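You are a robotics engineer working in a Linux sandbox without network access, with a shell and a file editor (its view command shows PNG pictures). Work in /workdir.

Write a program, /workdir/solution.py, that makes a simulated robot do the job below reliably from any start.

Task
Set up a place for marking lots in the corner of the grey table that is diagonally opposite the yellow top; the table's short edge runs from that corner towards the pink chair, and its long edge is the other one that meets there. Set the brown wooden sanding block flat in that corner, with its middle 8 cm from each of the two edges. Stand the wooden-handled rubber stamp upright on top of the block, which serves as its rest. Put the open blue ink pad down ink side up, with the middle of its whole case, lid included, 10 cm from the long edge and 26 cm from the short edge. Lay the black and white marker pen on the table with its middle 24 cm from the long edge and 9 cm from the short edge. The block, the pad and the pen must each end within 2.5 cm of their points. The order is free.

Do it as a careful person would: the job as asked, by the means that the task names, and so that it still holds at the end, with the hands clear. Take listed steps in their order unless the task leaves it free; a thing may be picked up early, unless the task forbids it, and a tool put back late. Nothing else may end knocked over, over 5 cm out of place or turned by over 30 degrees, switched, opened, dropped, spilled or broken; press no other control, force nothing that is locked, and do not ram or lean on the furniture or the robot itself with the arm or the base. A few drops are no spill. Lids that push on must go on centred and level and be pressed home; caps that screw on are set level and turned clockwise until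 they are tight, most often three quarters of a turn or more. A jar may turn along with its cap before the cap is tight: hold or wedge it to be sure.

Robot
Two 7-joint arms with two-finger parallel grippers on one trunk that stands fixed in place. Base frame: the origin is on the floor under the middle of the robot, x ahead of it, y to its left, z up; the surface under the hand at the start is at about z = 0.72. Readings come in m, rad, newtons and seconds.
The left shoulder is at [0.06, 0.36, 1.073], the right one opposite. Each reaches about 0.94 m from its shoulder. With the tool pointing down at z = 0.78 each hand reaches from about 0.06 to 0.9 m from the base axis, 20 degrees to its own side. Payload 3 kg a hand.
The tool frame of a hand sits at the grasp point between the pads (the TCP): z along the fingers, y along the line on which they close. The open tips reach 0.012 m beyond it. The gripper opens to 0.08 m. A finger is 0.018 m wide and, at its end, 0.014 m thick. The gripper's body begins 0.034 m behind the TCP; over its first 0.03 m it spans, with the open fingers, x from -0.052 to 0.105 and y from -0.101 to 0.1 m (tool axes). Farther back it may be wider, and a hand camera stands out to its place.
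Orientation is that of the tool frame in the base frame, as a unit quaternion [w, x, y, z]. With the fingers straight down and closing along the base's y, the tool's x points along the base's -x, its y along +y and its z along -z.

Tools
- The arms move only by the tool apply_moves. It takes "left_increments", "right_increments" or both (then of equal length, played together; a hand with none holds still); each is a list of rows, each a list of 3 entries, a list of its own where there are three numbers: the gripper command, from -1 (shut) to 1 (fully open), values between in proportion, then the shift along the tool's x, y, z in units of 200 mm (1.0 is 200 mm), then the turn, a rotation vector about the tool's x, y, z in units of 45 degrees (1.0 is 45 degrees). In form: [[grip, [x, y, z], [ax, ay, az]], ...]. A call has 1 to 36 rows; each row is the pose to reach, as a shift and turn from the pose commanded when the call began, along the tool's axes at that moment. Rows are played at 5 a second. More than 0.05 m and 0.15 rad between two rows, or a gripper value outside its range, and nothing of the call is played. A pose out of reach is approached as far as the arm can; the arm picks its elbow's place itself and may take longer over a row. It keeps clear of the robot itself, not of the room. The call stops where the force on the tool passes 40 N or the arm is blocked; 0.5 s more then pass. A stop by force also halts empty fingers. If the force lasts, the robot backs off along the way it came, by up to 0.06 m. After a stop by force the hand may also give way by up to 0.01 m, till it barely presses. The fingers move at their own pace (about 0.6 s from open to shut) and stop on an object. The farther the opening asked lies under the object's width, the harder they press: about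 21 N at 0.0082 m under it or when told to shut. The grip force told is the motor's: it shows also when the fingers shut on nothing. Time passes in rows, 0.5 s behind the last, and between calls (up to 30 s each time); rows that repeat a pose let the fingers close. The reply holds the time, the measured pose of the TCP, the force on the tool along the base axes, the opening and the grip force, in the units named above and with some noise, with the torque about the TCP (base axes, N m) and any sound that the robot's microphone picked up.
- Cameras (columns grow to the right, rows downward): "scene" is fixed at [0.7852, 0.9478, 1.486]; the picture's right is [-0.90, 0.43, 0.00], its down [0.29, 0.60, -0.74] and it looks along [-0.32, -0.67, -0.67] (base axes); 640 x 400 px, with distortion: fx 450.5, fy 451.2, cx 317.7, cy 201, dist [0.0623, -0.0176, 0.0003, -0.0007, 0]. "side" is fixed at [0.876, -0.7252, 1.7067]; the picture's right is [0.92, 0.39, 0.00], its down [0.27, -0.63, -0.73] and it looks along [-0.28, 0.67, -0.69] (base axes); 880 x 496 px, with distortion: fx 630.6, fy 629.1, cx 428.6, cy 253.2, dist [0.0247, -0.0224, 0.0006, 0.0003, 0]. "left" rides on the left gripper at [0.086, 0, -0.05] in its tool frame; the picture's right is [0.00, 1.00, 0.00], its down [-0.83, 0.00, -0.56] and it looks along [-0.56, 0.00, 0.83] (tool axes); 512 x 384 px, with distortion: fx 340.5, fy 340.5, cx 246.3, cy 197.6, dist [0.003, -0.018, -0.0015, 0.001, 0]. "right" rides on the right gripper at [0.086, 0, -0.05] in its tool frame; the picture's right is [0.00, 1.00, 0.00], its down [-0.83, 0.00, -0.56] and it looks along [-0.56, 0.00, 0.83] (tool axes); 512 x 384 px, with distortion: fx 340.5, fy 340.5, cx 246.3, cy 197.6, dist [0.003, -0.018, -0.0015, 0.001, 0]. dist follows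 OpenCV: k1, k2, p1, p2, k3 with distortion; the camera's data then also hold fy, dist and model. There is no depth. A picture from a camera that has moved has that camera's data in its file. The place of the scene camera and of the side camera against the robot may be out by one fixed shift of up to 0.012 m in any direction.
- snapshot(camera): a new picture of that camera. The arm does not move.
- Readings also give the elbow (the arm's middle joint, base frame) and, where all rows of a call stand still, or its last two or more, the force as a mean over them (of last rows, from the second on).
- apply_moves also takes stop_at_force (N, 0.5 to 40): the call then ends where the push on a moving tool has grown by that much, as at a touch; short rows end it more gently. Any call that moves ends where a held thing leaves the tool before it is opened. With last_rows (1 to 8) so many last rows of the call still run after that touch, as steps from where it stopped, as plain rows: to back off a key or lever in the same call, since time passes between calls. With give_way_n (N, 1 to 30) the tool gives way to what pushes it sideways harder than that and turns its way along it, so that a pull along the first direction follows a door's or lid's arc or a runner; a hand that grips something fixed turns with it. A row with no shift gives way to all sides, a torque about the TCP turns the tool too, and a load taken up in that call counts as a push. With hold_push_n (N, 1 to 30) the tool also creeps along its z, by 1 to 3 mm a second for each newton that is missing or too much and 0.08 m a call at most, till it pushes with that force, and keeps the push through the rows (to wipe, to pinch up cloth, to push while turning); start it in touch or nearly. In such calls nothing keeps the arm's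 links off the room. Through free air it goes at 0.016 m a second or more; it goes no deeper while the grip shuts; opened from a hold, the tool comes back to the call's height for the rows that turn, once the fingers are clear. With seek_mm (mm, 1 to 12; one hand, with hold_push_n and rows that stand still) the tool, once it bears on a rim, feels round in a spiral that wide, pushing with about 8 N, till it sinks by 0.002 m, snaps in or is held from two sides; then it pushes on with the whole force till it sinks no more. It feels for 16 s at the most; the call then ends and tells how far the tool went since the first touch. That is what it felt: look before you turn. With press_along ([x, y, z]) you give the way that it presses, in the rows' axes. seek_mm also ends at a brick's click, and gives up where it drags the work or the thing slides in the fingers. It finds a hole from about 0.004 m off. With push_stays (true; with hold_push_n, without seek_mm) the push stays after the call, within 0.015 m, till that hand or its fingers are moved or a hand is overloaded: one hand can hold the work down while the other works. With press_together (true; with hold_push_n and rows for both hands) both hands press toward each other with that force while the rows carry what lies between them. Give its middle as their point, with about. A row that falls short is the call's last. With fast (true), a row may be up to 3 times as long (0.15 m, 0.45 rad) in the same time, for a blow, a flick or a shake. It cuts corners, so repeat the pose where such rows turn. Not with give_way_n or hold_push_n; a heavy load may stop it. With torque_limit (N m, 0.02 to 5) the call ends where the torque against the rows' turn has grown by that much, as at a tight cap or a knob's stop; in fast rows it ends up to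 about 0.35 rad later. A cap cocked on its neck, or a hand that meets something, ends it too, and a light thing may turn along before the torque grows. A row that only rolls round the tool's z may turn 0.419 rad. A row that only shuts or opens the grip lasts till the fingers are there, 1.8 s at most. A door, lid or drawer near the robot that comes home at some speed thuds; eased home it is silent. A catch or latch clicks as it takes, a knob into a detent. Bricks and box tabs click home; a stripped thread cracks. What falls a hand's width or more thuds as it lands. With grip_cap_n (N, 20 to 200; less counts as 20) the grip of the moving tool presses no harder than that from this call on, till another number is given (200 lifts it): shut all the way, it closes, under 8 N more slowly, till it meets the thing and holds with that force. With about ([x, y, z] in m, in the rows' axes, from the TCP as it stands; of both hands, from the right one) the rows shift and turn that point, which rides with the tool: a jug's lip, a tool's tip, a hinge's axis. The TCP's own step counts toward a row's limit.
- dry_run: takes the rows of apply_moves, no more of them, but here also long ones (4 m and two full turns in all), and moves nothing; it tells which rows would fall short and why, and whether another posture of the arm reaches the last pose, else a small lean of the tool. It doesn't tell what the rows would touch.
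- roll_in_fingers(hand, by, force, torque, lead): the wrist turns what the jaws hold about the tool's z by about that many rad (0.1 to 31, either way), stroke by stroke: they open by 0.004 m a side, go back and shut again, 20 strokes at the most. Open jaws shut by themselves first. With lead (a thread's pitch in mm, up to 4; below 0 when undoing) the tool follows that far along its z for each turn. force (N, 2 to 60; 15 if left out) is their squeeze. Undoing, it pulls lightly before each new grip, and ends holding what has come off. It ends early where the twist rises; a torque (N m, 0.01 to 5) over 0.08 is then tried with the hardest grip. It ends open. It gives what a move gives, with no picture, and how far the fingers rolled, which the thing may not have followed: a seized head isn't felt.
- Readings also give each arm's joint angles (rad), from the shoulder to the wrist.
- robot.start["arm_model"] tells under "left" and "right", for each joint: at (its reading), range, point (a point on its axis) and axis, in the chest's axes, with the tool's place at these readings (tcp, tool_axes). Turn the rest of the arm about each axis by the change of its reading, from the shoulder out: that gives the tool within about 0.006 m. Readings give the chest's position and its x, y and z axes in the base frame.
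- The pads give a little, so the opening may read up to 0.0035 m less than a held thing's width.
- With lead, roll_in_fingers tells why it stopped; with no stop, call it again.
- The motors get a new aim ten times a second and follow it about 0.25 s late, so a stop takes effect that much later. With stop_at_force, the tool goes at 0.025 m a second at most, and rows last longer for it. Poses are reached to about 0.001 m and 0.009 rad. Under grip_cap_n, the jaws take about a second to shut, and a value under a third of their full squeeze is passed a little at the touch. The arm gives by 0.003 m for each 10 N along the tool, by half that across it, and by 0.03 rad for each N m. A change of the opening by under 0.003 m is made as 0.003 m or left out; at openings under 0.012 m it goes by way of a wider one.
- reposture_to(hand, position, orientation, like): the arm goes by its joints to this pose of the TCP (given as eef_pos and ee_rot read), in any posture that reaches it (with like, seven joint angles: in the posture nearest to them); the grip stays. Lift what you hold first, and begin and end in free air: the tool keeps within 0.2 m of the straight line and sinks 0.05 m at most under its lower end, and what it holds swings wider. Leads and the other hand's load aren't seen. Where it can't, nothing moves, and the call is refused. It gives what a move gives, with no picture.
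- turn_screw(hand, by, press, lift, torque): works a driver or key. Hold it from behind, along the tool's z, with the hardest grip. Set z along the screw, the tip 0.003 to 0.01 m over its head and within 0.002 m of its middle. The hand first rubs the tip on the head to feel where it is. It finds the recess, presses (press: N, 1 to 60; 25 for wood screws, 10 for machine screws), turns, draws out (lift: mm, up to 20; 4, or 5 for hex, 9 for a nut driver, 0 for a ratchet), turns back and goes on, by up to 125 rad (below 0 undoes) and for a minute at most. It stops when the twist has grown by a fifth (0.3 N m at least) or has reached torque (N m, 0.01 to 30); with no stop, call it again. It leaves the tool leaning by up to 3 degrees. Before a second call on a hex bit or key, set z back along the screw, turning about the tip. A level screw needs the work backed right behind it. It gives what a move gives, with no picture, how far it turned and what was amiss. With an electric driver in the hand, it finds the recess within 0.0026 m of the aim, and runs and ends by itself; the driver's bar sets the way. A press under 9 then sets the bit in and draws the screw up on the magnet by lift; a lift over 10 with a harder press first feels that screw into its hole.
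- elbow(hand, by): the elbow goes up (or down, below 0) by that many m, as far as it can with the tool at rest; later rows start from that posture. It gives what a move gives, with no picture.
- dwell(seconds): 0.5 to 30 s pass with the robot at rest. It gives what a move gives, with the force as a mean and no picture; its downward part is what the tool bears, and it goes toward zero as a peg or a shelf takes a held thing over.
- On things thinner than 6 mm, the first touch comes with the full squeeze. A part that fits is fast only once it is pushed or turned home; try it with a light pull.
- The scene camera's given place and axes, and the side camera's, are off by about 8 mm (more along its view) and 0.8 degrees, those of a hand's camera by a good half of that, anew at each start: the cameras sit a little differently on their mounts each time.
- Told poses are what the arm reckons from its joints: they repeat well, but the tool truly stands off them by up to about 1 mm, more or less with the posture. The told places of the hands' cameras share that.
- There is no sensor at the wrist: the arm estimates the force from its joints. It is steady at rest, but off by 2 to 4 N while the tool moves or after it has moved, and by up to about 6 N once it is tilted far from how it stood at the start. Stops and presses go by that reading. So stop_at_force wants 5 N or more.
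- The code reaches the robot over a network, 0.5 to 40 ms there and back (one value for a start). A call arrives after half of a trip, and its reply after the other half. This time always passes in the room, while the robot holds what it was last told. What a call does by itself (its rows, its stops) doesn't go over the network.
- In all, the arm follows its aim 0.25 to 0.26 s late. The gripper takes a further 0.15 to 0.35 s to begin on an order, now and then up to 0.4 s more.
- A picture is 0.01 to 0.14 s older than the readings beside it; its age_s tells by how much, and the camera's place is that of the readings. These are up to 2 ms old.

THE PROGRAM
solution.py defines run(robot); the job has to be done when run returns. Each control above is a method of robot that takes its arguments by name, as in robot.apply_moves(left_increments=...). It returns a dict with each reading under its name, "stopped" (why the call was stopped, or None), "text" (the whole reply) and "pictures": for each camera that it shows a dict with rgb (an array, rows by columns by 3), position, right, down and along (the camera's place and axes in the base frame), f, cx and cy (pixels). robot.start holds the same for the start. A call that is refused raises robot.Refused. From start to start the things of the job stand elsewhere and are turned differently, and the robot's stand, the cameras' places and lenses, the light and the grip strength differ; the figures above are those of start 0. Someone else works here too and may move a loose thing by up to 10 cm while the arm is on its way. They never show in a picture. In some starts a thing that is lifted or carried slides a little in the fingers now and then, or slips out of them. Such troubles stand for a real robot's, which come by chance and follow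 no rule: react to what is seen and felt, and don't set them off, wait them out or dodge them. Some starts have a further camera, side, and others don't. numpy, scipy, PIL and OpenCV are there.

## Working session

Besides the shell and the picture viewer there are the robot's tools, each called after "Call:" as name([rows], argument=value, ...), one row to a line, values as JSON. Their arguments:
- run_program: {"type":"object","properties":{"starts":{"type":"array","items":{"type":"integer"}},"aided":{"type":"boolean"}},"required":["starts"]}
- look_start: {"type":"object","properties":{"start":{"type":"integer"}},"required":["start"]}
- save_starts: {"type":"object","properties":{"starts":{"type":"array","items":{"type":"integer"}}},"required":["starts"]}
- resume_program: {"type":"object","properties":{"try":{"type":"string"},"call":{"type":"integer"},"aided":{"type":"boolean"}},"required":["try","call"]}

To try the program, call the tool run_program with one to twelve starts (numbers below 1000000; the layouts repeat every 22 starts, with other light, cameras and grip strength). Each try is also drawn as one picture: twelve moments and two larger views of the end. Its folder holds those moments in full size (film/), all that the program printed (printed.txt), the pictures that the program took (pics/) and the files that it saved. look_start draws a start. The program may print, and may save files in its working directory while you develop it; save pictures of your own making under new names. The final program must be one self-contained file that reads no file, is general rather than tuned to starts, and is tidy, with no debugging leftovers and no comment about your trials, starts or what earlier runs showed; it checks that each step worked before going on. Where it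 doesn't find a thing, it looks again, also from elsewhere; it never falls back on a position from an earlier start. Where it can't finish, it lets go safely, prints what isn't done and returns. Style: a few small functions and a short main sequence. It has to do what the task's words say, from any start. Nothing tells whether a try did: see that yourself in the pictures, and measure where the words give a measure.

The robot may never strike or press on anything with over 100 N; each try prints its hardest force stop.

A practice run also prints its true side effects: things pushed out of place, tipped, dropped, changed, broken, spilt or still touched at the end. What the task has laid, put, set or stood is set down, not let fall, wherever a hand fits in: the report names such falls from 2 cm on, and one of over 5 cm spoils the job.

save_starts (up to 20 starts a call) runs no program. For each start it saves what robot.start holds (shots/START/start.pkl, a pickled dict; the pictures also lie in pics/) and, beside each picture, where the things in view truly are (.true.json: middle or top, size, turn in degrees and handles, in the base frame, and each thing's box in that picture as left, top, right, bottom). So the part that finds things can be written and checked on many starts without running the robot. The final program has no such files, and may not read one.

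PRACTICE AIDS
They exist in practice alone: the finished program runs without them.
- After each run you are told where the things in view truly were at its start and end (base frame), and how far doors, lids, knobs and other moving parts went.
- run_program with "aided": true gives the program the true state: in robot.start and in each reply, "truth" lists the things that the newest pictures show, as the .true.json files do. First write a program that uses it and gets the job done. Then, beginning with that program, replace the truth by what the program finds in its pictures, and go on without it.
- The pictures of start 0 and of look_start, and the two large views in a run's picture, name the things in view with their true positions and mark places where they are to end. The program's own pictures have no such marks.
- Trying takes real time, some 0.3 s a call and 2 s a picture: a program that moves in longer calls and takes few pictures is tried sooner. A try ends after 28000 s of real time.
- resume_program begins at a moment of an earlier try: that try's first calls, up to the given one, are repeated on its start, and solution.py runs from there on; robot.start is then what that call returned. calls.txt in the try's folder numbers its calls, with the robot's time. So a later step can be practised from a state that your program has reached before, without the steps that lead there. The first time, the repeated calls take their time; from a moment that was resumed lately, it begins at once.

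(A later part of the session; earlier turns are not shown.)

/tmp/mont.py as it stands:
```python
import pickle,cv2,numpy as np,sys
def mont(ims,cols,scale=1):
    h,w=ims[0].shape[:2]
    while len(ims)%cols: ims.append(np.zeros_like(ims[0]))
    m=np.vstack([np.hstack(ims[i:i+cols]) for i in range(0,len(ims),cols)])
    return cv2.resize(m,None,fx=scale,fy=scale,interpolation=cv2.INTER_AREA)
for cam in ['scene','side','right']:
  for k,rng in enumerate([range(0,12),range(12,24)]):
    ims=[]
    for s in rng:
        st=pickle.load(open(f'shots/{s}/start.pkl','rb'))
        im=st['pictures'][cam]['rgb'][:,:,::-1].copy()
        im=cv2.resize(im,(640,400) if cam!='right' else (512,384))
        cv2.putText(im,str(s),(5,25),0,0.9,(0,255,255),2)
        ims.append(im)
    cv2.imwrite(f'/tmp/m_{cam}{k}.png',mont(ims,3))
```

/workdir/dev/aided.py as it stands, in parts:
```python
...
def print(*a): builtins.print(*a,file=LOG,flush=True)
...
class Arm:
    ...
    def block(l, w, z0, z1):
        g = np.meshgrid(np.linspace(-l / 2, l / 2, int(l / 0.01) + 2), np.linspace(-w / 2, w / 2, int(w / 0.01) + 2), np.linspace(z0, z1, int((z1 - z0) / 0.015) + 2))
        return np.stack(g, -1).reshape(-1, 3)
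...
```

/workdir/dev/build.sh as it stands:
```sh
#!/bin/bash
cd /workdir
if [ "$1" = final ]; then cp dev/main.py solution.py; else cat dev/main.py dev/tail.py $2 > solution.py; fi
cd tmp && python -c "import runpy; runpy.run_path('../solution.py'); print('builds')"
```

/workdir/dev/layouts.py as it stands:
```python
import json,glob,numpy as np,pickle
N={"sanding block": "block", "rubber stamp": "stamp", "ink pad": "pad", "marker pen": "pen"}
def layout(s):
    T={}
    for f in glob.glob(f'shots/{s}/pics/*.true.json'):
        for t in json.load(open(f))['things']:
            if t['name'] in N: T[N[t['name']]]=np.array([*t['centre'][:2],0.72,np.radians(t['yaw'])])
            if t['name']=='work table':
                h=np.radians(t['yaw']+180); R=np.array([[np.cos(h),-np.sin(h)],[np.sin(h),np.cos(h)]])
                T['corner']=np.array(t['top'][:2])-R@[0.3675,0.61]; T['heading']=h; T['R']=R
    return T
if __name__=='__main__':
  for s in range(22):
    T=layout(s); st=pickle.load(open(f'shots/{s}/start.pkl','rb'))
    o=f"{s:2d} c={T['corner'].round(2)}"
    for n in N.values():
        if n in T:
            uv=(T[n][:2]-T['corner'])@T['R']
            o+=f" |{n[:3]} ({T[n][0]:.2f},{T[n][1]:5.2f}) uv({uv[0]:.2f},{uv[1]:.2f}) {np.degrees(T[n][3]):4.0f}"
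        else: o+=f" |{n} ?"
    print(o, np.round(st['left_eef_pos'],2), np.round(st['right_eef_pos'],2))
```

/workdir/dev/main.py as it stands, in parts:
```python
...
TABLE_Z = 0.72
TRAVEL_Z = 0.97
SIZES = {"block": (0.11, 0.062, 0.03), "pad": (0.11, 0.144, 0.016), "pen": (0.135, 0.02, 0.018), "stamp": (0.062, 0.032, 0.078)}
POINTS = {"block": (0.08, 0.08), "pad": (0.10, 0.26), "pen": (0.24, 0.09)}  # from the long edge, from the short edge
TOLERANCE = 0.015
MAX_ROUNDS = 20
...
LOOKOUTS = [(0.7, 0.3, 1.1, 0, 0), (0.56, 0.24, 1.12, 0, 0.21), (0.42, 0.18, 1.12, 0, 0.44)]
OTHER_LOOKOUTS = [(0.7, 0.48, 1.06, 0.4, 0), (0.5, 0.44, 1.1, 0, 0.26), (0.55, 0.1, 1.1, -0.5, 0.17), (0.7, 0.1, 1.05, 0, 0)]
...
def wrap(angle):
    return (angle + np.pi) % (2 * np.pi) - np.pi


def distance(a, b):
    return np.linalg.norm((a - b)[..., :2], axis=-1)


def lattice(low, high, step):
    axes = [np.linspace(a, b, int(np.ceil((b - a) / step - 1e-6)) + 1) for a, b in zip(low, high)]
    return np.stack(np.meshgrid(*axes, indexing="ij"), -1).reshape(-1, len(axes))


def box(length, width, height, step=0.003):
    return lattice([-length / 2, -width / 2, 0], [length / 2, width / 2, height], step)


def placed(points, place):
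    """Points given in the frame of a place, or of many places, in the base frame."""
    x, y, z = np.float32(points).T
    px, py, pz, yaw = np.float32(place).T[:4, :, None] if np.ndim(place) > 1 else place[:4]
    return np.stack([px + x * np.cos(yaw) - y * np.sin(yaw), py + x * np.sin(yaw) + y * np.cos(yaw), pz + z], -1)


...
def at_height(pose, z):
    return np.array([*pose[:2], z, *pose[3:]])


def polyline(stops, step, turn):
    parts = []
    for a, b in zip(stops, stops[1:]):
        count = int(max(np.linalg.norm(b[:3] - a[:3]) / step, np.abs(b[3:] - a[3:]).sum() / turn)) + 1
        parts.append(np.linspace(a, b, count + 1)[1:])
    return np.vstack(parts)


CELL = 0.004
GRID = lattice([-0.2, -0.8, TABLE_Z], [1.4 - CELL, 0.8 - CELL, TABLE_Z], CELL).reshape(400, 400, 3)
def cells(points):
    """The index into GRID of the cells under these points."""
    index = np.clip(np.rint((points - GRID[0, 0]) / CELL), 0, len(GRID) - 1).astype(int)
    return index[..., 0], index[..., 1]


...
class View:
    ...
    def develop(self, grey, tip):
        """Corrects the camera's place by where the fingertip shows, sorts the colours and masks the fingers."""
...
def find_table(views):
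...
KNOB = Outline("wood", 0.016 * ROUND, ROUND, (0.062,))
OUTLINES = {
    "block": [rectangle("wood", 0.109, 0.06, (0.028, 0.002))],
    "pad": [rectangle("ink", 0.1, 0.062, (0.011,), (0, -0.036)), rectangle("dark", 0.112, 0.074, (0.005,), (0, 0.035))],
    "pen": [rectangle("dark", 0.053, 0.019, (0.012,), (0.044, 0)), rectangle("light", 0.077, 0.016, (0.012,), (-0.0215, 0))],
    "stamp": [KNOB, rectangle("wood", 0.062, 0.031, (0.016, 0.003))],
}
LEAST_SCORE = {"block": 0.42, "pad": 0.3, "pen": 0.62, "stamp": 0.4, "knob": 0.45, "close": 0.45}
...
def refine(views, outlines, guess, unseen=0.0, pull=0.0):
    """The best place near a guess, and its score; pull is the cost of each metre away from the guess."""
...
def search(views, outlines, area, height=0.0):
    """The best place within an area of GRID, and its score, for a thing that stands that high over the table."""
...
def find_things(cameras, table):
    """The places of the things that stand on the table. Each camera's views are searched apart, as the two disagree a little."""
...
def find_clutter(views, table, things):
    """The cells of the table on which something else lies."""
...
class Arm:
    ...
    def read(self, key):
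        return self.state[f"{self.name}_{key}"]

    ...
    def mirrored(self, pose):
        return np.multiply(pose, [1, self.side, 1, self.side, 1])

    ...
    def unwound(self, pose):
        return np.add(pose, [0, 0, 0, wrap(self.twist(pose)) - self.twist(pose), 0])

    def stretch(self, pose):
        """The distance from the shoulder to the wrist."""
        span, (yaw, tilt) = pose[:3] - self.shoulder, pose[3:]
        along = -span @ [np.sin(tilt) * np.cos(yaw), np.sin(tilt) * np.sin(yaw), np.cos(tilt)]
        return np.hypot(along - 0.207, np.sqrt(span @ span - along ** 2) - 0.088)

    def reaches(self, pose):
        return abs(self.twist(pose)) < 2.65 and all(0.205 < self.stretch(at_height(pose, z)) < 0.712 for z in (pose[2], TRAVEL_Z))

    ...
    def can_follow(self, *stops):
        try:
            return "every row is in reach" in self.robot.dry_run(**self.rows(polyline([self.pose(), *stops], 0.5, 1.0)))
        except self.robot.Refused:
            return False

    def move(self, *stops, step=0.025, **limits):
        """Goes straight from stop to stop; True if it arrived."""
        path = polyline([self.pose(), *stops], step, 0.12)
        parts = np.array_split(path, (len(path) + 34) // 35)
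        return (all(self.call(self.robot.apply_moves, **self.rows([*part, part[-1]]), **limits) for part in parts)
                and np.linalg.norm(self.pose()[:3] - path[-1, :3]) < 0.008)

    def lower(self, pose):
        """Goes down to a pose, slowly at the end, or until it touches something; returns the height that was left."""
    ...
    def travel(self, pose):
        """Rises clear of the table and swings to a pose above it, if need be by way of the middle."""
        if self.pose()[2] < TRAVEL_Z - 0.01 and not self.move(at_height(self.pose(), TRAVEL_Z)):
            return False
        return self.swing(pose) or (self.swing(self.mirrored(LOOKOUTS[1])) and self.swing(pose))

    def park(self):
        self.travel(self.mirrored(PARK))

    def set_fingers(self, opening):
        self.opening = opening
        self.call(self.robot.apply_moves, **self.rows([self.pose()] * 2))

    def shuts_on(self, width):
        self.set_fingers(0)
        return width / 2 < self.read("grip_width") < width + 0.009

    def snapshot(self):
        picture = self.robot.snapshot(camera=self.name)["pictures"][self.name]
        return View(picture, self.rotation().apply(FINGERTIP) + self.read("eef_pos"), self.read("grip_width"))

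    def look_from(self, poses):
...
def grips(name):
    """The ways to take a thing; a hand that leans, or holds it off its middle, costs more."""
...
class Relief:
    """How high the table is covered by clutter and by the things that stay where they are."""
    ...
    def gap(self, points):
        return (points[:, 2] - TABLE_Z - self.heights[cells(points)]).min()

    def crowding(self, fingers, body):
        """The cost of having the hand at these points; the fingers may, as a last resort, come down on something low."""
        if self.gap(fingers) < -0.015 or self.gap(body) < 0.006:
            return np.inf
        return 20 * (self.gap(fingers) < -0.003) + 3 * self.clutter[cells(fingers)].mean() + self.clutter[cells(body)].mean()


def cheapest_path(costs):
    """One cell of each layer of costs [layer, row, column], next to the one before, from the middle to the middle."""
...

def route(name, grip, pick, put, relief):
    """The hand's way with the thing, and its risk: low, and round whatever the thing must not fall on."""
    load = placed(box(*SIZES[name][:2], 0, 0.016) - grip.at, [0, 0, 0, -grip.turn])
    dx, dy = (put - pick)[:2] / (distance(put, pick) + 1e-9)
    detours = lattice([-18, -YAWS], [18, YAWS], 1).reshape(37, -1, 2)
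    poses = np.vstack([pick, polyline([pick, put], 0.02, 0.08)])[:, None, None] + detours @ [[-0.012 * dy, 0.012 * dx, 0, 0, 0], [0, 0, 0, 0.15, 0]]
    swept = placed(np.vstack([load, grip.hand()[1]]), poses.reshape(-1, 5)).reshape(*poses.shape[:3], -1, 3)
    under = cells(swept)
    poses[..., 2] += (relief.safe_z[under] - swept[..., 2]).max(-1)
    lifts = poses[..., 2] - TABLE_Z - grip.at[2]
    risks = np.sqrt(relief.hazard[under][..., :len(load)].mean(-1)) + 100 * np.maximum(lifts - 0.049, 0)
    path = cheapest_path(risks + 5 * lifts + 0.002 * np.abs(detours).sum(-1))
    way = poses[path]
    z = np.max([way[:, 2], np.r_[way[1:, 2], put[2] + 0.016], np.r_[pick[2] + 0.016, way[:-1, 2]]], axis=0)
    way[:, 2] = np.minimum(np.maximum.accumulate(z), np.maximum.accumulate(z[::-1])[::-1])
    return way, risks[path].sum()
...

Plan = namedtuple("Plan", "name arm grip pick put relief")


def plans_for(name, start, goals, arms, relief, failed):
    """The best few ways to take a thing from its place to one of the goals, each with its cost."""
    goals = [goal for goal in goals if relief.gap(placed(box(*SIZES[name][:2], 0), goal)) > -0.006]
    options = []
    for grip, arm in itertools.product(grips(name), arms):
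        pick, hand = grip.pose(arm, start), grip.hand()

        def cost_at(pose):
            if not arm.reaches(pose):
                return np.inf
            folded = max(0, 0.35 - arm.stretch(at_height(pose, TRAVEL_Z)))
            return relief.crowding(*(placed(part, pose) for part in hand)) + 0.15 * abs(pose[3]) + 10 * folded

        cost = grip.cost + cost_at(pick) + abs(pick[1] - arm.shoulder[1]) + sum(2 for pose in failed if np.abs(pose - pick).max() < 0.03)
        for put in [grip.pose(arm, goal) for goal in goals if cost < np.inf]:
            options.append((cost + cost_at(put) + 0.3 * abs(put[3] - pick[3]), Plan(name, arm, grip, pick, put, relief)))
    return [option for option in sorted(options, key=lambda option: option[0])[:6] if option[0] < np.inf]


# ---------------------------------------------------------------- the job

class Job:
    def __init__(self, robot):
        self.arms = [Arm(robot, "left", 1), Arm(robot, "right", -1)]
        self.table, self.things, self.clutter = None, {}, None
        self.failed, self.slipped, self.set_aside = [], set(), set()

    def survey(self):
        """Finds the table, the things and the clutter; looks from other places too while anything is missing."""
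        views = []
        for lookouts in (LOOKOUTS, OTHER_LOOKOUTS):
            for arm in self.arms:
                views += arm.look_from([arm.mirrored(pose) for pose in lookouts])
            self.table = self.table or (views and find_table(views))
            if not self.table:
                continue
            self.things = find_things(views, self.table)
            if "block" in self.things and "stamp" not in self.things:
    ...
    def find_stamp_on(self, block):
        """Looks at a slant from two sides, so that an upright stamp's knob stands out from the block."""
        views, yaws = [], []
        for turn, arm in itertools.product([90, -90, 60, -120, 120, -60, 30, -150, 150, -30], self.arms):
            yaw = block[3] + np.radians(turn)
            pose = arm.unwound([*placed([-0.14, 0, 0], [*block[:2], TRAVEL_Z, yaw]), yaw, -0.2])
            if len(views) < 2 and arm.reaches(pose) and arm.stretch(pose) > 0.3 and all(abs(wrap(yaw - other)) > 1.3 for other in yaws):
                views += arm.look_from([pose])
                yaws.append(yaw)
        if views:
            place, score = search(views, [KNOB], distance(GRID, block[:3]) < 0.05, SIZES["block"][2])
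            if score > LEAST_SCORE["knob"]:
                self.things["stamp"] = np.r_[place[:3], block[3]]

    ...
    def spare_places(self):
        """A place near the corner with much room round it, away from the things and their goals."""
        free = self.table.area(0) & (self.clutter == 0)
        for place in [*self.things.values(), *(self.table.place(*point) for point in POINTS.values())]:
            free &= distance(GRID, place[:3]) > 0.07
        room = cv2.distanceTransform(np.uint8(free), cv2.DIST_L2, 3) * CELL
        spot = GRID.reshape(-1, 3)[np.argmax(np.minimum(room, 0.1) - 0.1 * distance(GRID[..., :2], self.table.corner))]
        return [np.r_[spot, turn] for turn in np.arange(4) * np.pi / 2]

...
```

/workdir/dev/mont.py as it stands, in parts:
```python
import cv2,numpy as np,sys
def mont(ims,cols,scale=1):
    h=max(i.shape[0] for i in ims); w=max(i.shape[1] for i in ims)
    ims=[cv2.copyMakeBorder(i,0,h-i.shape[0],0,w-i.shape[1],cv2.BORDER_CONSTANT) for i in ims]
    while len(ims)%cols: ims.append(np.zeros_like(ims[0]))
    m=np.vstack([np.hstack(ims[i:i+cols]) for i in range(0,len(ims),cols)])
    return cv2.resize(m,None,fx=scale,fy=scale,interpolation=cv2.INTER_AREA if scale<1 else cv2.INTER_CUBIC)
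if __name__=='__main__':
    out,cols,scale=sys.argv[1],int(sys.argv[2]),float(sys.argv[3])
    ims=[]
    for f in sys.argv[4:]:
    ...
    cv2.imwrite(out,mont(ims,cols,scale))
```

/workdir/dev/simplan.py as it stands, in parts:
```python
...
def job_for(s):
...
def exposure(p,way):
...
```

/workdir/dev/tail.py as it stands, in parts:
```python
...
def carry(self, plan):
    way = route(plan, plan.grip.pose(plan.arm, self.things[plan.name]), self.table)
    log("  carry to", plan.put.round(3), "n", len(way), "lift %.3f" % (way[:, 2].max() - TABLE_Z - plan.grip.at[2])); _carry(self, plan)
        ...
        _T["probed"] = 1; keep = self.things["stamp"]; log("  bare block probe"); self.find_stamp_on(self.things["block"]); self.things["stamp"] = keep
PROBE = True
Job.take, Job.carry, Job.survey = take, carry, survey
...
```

```bash
cd /workdir && cat dev/simplan.py; cat dev/shots.py; cat runs/017_start6/log.txt | head -120
```

```text
from evalm import *
import layouts,shots,os,itertools,sys
# clutter in table coordinates from one clean survey
L=load('runs/010_start2/log.pkl')[:6]; V=views_of(L); tb0=find_table(V); th0=find_things([V[:3],V[3:]],tb0); cl0=find_clutter(V,tb0,th0)
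class R: start=None
def job_for(s):
    T=layouts.layout(s); job=Job(R); job.table=Table(T['corner'],T['R'][:,0],T['R'][:,1])
    uv=(GRID[...,:2]-T['corner'])@T['R']; P=tb0.corner+uv[...,:1]*tb0.short+uv[...,1:]*tb0.long
    job.clutter=cl0[cells(np.dstack([P,P[...,:1]]))]; job.things={n:T[n] for n in SIZES if n in T}; return job
def exposure(p,way):
    load=placed(box(*SIZES[p.name][:2],0,0.01)-p.grip.at,[0,0,0,-p.grip.turn]); u=cells(placed(load,way))
    raw=(cv2.erode(p.relief.heights,np.ones((3,3)))>0)|(p.relief.clutter>0)
    return int((raw[u].mean(1)>0.02).sum())
def simulate(s,order,greedy):
    job=job_for(s); out=[]; tot=0; 
    if len(job.things)<4: return None
    for _ in range(4):
        c=[]
        for k,name in enumerate(order):
            if job.in_place(name): continue
            relief=Relief(job.table,{o:p for o,p in job.things.items() if o!=name},job.clutter)
            o=plans_for(name,job.things[name],job.goals(name),job.arms,relief,[])[:1]
            for cost,p in o:
                way,risk=route(name,p.grip,p.pick,p.put,relief); c.append((greedy*(risk>1.5)*1000+k+100*(cost>15),cost,risk,p,way))
            if c and not greedy and c[-1][0]<50: break
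        if not c: out.append('stuck'); break
        _,cost,risk,p,way=min(c,key=lambda x:x[0]); e=exposure(p,way)*(p.name!='stamp'); tot+=e
        yaw=p.put[3]-p.grip.turn; job.things[p.name]=np.r_[p.put[:3]-placed(p.grip.at,[0,0,0,yaw]),yaw]
        out.append('%s:%d'%(p.name,e))
    return tot,out
if __name__=='__main__':
    main.YAWS=int(sys.argv[1])
    for order,g in ((('block','pad','pen'),0),(('block','pen','pad'),0),(('pen','block','pad'),0),(('pen','pad','block'),0),(('block','pen','pad'),1),(('pen','block','pad'),1)):
        t0=time.time(); r=[simulate(s,order+('stamp',),g) for s in range(22)]
        print(main.YAWS,order,g,sum(x[0] for x in r if x),[x[0] if x else None for x in r],sum('stuck' in x[1] for x in r if x),'%.0fs'%(time.time()-t0),flush=True)
import pickle,sys,cv2,numpy as np
sys.path.insert(0,'dev')
from mont import mont
def load(d):
    L=pickle.load(open(d+'/shots.pkl','rb'))
    for e in L: e['pic']['rgb']=cv2.imdecode(e['pic']['rgb'],1)
    return L
if __name__=='__main__':
    cols,scale,sel=int(sys.argv[1]),float(sys.argv[2]),sys.argv[3]; ims=[]
    for d in sys.argv[4:]:
        L=load(d)
        for i in ([i for i,e in enumerate(L) if e['tag']==sel] if sel.isalpha() else eval(sel)):
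            e=L[i]; im=e['pic']['rgb'][:,:,::-1].copy(); cv2.putText(im,f"{d[5:]} {i} {e['tag']} {e['arm']}",(3,20),0,0.7,(0,255,255),2); ims.append(im)
    cv2.imwrite('tmp/a.png',mont(ims,cols,scale))
survey 5.0 #0
  S block 0.88 [0.749 0.27  0.72  2.975] err 0.6 n=6
  S pad 0.52 [0.653 0.09  0.72  2.371] err 0.4 n=6
  S pen 0.94 [ 0.672 -0.247  0.72   2.363] err 0.5 n=6
  S stamp 0.59 [ 0.489 -0.317  0.72   5.303] err 1.1 n=6
  table [ 0.209 -0.088] [5.5, 5.5, 5.5] [[253.074, 301.222, 0.094], [232.728, 308.183, 0.09]]
  undone ['block', 'pad', 'pen', 'stamp'] {}
take block left [0.    0.    0.017] tilt 0.0 [ 0.75  0.27  0.97 -0.17 -0.  ] 31.6
  T block 0.96 shift 0.4 [0.749 0.27  0.72  2.971] err 0.7 #6
  T block 1.00 shift 0.8 [0.748 0.271 0.72  2.975] err 0.9 #7
  T block 1.00 shift 0.6 [0.749 0.271 0.72  2.979] err 0.4 #8
  shut 0.0619 OK 45.2
  carry to [ 0.322 -0.088  0.737 -0.785  0.   ] n 28 lift 0.040
  shut 0.0619 OK 53.8
  lower left 0.0056 [ 0. -0.  0.]
survey 64.0 #9
  S block 0.73 [ 0.324 -0.089  0.72   5.497] err 0.5 n=6
  S pad 0.52 [0.653 0.09  0.72  2.371] err 0.4 n=6
  S pen 0.94 [ 0.672 -0.247  0.72   2.357] err 0.5 n=6
  S stamp 0.59 [ 0.489 -0.317  0.72   2.162] err 1.3 n=6
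  undone ['pad', 'pen', 'stamp'] {'block': 1}
  bare block probe
  S knob 0.20 [ 0.286 -0.118  0.75   3.068] err 283.9 n=2
take pad left [ 0.    -0.035  0.017] tilt 0.0 [ 0.68  0.12  0.97 -0.77  0.  ] 105.8
  T pad 0.82 shift 0.8 [0.654 0.091 0.72  2.363] err 0.9 #17
  T pad 0.86 shift 0.6 [0.653 0.09  0.72  2.359] err 0.4 #18
  T pad 0.71 shift 0.8 [0.654 0.09  0.72  2.363] err 1.1 #19
  shut 0.0752 OK 119.5
  carry to [ 0.489  0.049  0.737 -0.785  0.   ] n 11 lift 0.016
  shut 0.0752 OK 124.3
  !! stopped left [ 0.488  0.049  0.736 -0.786 -0.002] 0.0752 stopped in row 2 (left hand): the force on the tool passed its limit at 40 N (the readings are from after the stop); the 126.8
  lower left 0.0055 [-0.  0. -1.]
survey 133.1 #20
  S block 0.72 [ 0.323 -0.09   0.72   5.499] err 1.0 n=6
  S pad 0.67 [0.464 0.025 0.72  2.363] err 0.4 n=6
  S pen 0.94 [ 0.673 -0.247  0.72   2.357] err 0.5 n=6
  S stamp 0.59 [ 0.489 -0.317  0.72   5.312] err 0.9 n=6
  undone ['pen', 'stamp'] {'block': 2, 'pad': 1}
take pen right [0.005 0.    0.014] tilt 0.0 [ 0.67 -0.24  0.97 -0.79  0.  ] 157.6
  T pen 0.91 shift 1.3 [ 0.674 -0.247  0.72   2.369] err 1.8 #26
  T pen 0.95 shift 1.8 [ 0.673 -0.248  0.72   2.365] err 1.4 #27
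  T pen 0.93 shift 0.4 [ 0.673 -0.248  0.72   2.369] err 1.8 #28
  shut 0.0155 OK 170.5
  carry to [ 0.439 -0.191  0.734 -0.785  0.   ] n 16 lift 0.016
  shut 0.0155 OK 176.2
  lower left 0.0054 [-0.  0.  0.]
survey 186.2 #29
  S block 0.72 [ 0.323 -0.089  0.72   2.357] err 0.4 n=6
  S pad 0.67 [0.464 0.026 0.72  2.361] err 0.6 n=6
  S pen 0.94 [ 0.441 -0.193  0.72   2.345] err 1.0 n=6
  S stamp 0.60 [ 0.489 -0.317  0.72   2.162] err 0.9 n=6
  undone ['stamp'] {'block': 1, 'pad': 1, 'pen': 2}
take stamp right [-0.    -0.     0.046] tilt 0.0 [ 0.49 -0.32  0.97  0.06 -0.  ] 208.7
  T stamp 0.60 shift 0.9 [ 0.488 -0.318  0.72   2.166] err 0.0 #35
  T stamp 0.71 shift 1.5 [ 0.487 -0.318  0.72   2.146] err 1.5 #36
  T stamp 0.77 shift 0.3 [ 0.486 -0.318  0.72   2.174] err 1.7 #37
  shut 0.0252 OK 220.9
  carry to [ 0.323 -0.089  0.796  0.263  0.   ] n 29 lift 0.046
  shut 0.0241 OK 229.5
  !! stopped right [ 0.323 -0.089  0.794  0.263 -0.004] 0.0241 stopped in row 6 (right hand): the force on the tool passed its limit at 40 N (the readings are from after the stop); th 231.1
  lower left 0.0044 [-3. -1. -2.]
survey 239.0 #38
  S block 0.70 [ 0.323 -0.089  0.72   5.499] err 0.4 n=6
  S pad 0.66 [0.464 0.026 0.72  2.363] err 0.9 n=6
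  S pen 0.93 [ 0.441 -0.193  0.72   2.335] err 0.9 n=6
  S stamp 0.12 [ 1.182 -0.008  0.72   4.612] err 859.6 up n=6
  S knob 0.69 [ 0.325 -0.089  0.75   4.988] err 1.3 up n=2
  undone [] {'block': 1, 'pad': 1, 'pen': 2, 'stamp': 2}
```

View /workdir/start0/pics/000_side.png

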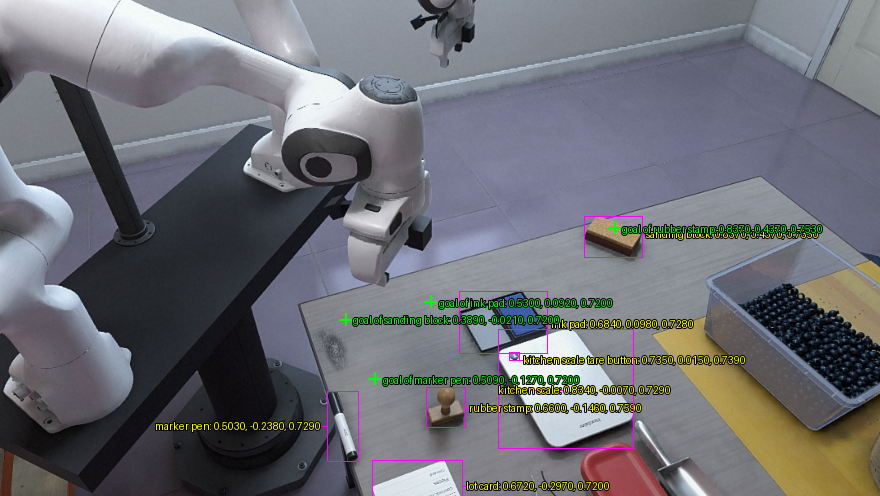

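```bash
cd /workdir && python - <<'EOF'
s=open('dev/main.py').read()
a=s.index('def route(name, grip, pick, put, relief):')
head=s[:a]
head=head.replace('''SIZES = {"block": (0.11, 0.062, 0.03), "pad": (0.11, 0.144, 0.016), "pen": (0.135, 0.02, 0.018), "stamp": (0.062, 0.032, 0.078)}''',
'''SIZES = {"pen": (0.135, 0.02, 0.018), "block": (0.11, 0.062, 0.03), "pad": (0.11, 0.144, 0.016), "stamp": (0.062, 0.032, 0.078)}''')
tail='''Plan = namedtuple("Plan", "name arm grip pick put relief")


def route(plan):
    """The hand's way with the thing: low, and round whatever the thing must not fall on."""
    name, _, grip, pick, put, relief = plan
    load = placed(box(*SIZES[name][:2], 0, 0.016) - grip.at, [0, 0, 0, -grip.turn])
    dx, dy = (put - pick)[:2] / (distance(put, pick) + 1e-9)
    detours = lattice([-18, -5], [18, 5], 1).reshape(37, 11, 2)  # steps to the side, and steps of yaw
    straight = np.vstack([pick, polyline([pick, put], 0.02, 0.08)])
    poses = straight[:, None, None] + detours @ [[-0.012 * dy, 0.012 * dx, 0, 0, 0], [0, 0, 0, 0.15, 0]]
    swept = placed(np.vstack([load, grip.hand()[1]]), poses.reshape(-1, 5)).reshape(*poses.shape[:3], -1, 3)
    under = cells(swept)
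    poses[..., 2] += (relief.safe_z[under] - swept[..., 2]).max(-1)
    lifts = poses[..., 2] - TABLE_Z - grip.at[2]
    risks = np.sqrt(relief.hazard[under][..., :len(load)].mean(-1)) + 100 * np.maximum(lifts - 0.049, 0)
    way = poses[cheapest_path(risks + 5 * lifts + 0.002 * np.abs(detours).sum(-1))]
    z = np.max([way[:, 2], np.r_[way[1:, 2], put[2] + 0.016], np.r_[pick[2] + 0.016, way[:-1, 2]]], axis=0)
    way[:, 2] = np.minimum(np.maximum.accumulate(z), np.maximum.accumulate(z[::-1])[::-1])
    return way


def plans_for(name, start, goals, arms, relief, failed):
    """The best few ways to take a thing from its place to one of the goals, each with its cost."""
    goals = [goal for goal in goals if relief.gap(placed(box(*SIZES[name][:2], 0), goal)) > -0.006]
    options = []
    for grip, arm in itertools.product(grips(name), arms):
        pick, hand = grip.pose(arm, start), grip.hand()

        def cost_at(pose):
            if not arm.reaches(pose):
                return np.inf
            folded = max(0, 0.35 - arm.stretch(at_height(pose, TRAVEL_Z)))
            return relief.crowding(*(placed(part, pose) for part in hand)) + 0.15 * abs(pose[3]) + 10 * folded

        cost = grip.cost + cost_at(pick) + abs(pick[1] - arm.shoulder[1])
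        cost += sum(3 * (distance(pose, start) < 0.1) + 2 * (np.abs(pose - pick).max() < 0.03) for pose in failed)
        for put in [grip.pose(arm, goal) for goal in goals if cost < np.inf]:
            options.append((cost + cost_at(put) + 0.3 * abs(put[3] - pick[3]), Plan(name, arm, grip, pick, put, relief)))
    return [option for option in sorted(options, key=lambda option: option[0])[:6] if option[0] < np.inf]


# ---------------------------------------------------------------- the job

class Job:
    def __init__(self, robot):
        self.arms = [Arm(robot, "left", 1), Arm(robot, "right", -1)]
        self.table, self.things, self.clutter = None, {}, None
        self.failed, self.slipped = [], set()

    def survey(self):
        """Finds the table, the things and the clutter; looks from other places too while anything is missing."""
        cameras = [[], []]
        for lookouts in (LOOKOUTS, OTHER_LOOKOUTS):
            for arm, views in zip(self.arms, cameras):
                views += arm.look_from([arm.mirrored(pose) for pose in lookouts])
            views = sum(cameras, [])
            self.table = self.table or (views and find_table(views))
            if not self.table:
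                continue
            self.things = find_things(cameras, self.table)
            if "block" in self.things and "stamp" not in self.things:
                self.find_stamp_on(self.things["block"])
            self.clutter = find_clutter(views, self.table, self.things)
            if len(self.things) == len(SIZES):
                return

    def find_stamp_on(self, block):
        """Looks at a slant from two sides, so that an upright stamp's knob stands out from the block."""
        views, yaws = [], []
        for turn, arm in itertools.product([90, -90, 60, -120, 120, -60, 30, -150, 150, -30], self.arms):
            yaw = block[3] + np.radians(turn)
            pose = arm.unwound([*placed([-0.14, 0, 0], [*block[:2], TRAVEL_Z, yaw]), yaw, -0.2])
            if len(views) < 2 and arm.reaches(pose) and arm.stretch(pose) > 0.3 and all(abs(wrap(yaw - other)) > 1.3 for other in yaws):
                views += arm.look_from([pose])
                yaws.append(yaw)
        if views:
            place, score = search(views, [KNOB], distance(GRID, block[:3]) < 0.05, SIZES["block"][2])
            if score > LEAST_SCORE["knob"]:
                self.things["stamp"] = np.r_[place[:3], block[3]]

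    def goals(self, name):
        if name != "stamp":
            return [self.table.place(*POINTS[name], turn) for turn in np.arange(4) * np.pi / 2]
        return [self.things["block"] + [0, 0, SIZES["block"][2], turn] for turn in (0, np.pi)] if self.in_place("block") else []

    def spare_places(self, name, relief):
        """A place near the corner with much room round it, away from the goals; none if the thing is there already."""
        free = relief.hazard == 0
        for point in POINTS.values():
            free &= distance(GRID, self.table.place(*point)[:3]) > 0.07
        room = cv2.distanceTransform(np.uint8(free), cv2.DIST_L2, 3) * CELL
        spot = GRID.reshape(-1, 3)[np.argmax(np.minimum(room, 0.1) - 0.1 * distance(GRID[..., :2], self.table.corner))]
        return [np.r_[spot, turn] for turn in np.arange(4) * np.pi / 2 if distance(spot, self.things[name][:3]) > 0.03]

    def in_place(self, name):
        return (name in self.things and name not in self.slipped
                and any(np.linalg.norm((self.things[name] - goal)[:3]) < TOLERANCE for goal in self.goals(name)))

    def undone(self):
        return [name for name in SIZES if not self.in_place(name)]

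    def plans(self):
        """First the easy moves to a goal, thing by thing; then awkward ones, and those that set a thing aside."""
        options = []
        for name in [name for name in self.undone() if name in self.things]:
            start, (length, width, _) = self.things[name], SIZES[name]
            relief = Relief(self.table, {other: place for other, place in self.things.items() if other != name}, self.clutter)
            covered = name not in self.slipped and relief.gap(placed(box(length - 0.02, width - 0.02, 0), start)) < -0.006
            for goals, aside in ((self.goals(name), False), (self.spare_places(name, relief), True)):
                found = plans_for(name, start, goals, self.arms, relief, self.failed)
                options += [(max(cost + 25 * aside + 30 * covered, 15), plan) for cost, plan in found]
        return [plan for _, plan in sorted(options, key=lambda option: option[0])]

    def move_one(self):
        """Carries out the best plan that the arm can follow; False if there is none."""
        for plan in self.plans():
            name, arm, grip, pick, put, _ = plan
            way = [pick, *route(plan)[::4], put, at_height(put, TRAVEL_Z)]
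            possible = arm.travel(at_height(pick, TRAVEL_Z)) and arm.can_follow(*way)
            if possible:
                arm.set_fingers(grip.opening)
                if self.take(name, arm, grip):
                    self.carry(plan._replace(pick=grip.pose(arm, self.things[name])))
                else:
                    self.failed.append(pick)
                arm.set_fingers(grip.opening)
            arm.park()
            if possible:
                return True
        return False

    def take(self, name, arm, grip):
        """Comes down in stages, making sure at each that the thing is still there, and grips it."""
        for height, leeway in ((0.075, 0.008), (SIZES[name][2] - grip.at[2] + 0.022, 0.016), (0, 0.016)):
            view = arm.snapshot().develop(*arm.calibration)
            place, score = refine([view], OUTLINES[name], self.things[name], unseen=0.4, pull=3)
            if score < LEAST_SCORE["close"] or distance(place, self.things[name]) > 0.014:
                return False
            self.things[name] = place
            if arm.lower(grip.pose(arm, place) + [0, 0, height, 0, 0]) > leeway:
                return False
        return arm.shuts_on(grip.width)

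    def carry(self, plan):
        """Brings the held thing to its goal and lowers it till it stands; where the way is barred, lowers it there."""
        name, arm, grip, pick, put, _ = plan
        shallow = np.array([0, 0, arm.pose()[2] - pick[2], 0, 0])
        way, put = route(plan) + shallow, put + shallow
        arrived = arm.move(way[0], step=0.012) and arm.move(*way[1:])
        self.slipped.add(name)
        if arm.shuts_on(grip.width):
            for depth in (0.006, 0.04):
                if arm.lower(at_height(put if arrived else arm.pose(), put[2] - depth)) > 0.002:
                    break
            self.slipped.discard(name)


def run(robot):
    job = Job(robot)
    for arm in job.arms:
        arm.park()
    job.survey()
    for _ in range(MAX_ROUNDS):
        if not job.undone() or not job.move_one():
            break
        job.survey()
    for name in job.undone():
        print(f"Not done: the {name} is not in its place." if name in job.things else f"Not done: the {name} was not found.")
    if not job.undone():
        print("Done: all four things are in their places.")
'''
s=head+tail
s=s.replace('''def distance(a, b):
    return np.linalg.norm((a - b)[..., :2], axis=-1)''','''def distance(a, b):
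    return np.linalg.norm(a[..., :2] - b[..., :2], axis=-1)''')
s=s.replace("distance(GRID, self.table.place(*point)[:3])","distance(GRID, self.table.place(*point))").replace("distance(GRID[..., :2], self.table.corner)","distance(GRID, self.table.corner)").replace("distance(spot, self.things[name][:3])","distance(spot, self.things[name])").replace("distance(GRID, block[:3])","distance(GRID, block)")
open('dev/main.py','w').write(s)
t=open('dev/tail.py').read()
t=t.replace("way = route(plan, plan.grip.pose(plan.arm, self.things[plan.name]), self.table)","way = route(plan)").replace("PROBE = True","PROBE = False")
open('dev/tail.py','w').write(t)
EOF
dev/build.sh && cat > dev/simplan2.py <<'EOF'
from simplan import *
for s in range(22):
    job=job_for(s); out=[]; t0=time.time()
    if len(job.things)<4: print(s,'missing'); continue
    for _ in range(8):
        if not job.undone(): break
        P=job.plans()
        if not P: out.append('STUCK'); break
        p=P[0]; way=route(p); e=exposure(p,way)*(p.name!='stamp')
        yaw=p.put[3]-p.grip.turn; job.things[p.name]=np.r_[p.put[:3]-placed(p.grip.at,[0,0,0,yaw]),yaw]
        out.append('%s(%s t%d x%.0f)%s:%d'%(p.name,p.arm.name[0],np.degrees(p.grip.tilt),1000*p.grip.at[0],'' if job.in_place(p.name) else ' ASIDE',e))
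    print(s,' '.join(out),'%.1fs'%(time.time()-t0),flush=True)
EOF
python dev/simplan2.py
```

```text
builds
0 pen(r t0 x5):0 block(l t0 x0):0 pad(l t0 x0):0 stamp(r t0 x0):0 2.0s
1 pen(r t0 x5):0 block(l t0 x0):8 pad(l t0 x0):0 stamp(r t0 x-0):0 1.9s
2 pen(r t0 x5):0 block(l t-12 x0):7 pad(l t0 x0):0 stamp(r t0 x0):0 2.2s
3 pen(r t0 x-25):0 block(l t0 x0):0 pad(l t0 x0):0 stamp(r t0 x0):0 2.1s
4 pen(r t0 x5):0 block(l t0 x0):0 pad(l t0 x0):0 stamp(r t0 x0):0 2.3s
5 pen(r t0 x5):0 block(l t29 x30):0 pad(l t0 x0):0 stamp(r t0 x0):0 2.2s
6 pen(r t0 x5):0 block(l t0 x0):0 pad(l t0 x0):0 stamp(r t0 x-0):0 2.2s
7 pen(r t0 x5):0 block(l t0 x0):0 pad(l t-20 x45):1 stamp(r t0 x-0):0 1.7s
8 pen(r t0 x5):0 block(l t-12 x30):0 pad(l t0 x0):0 stamp(r t0 x0):0 1.7s
9 pen(r t-20 x-40):0 block(l t0 x0):8 pad(l t0 x0):0 stamp(r t0 x0):0 1.6s
10 pen(r t0 x5):0 block(l t-20 x30):0 pad(l t0 x0):0 stamp(r t0 x0):0 1.7s
11 pen(r t0 x5):0 block(l t-20 x0):6 pad(l t0 x0):0 stamp(r t0 x0):0 2.0s
12 block(l t-20 x15):0 pad(l t0 x0):0 stamp(r t0 x0):0 pen(r t0 x5):0 2.4s
13 block(l t-20 x0):9 pad(l t0 x0):0 stamp(l t0 x0):0 pen(r t0 x5):0 2.4s
14 pen(r t0 x5):0 block(l t-20 x15):10 pad(l t0 x0):0 stamp(r t0 x0):0 2.1s
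15 pen(r t0 x5):0 block(l t0 x0):0 pad(l t0 x0):0 stamp(l t0 x0):0 1.9s
16 pen(r t0 x5):0 block(l t-20 x30):0 pad(l t0 x0):0 stamp(r t0 x-0):0 2.0s
17 pen(r t-20 x-40):0 block(l t-12 x0):2 pad(l t0 x0):0 stamp(r t0 x0):0 1.8s
18 pen(r t0 x5):0 block(l t-12 x0):0 pad(l t0 x0):0 stamp(r t0 x0):0 2.0s
19 pen(r t0 x5):0 block(l t0 x0):0 pad(l t0 x0):0 stamp(r t29 x4):0 2.5s
20 pen(l t0 x5):0 block(l t-20 x30):0 pad(l t-12 x0):0 stamp(r t0 x0):0 1.8s
21 pen(r t0 x5):0 block(l t-12 x0):8 pad(l t0 x0):0 stamp(r t0 x0):0 2.0s
```

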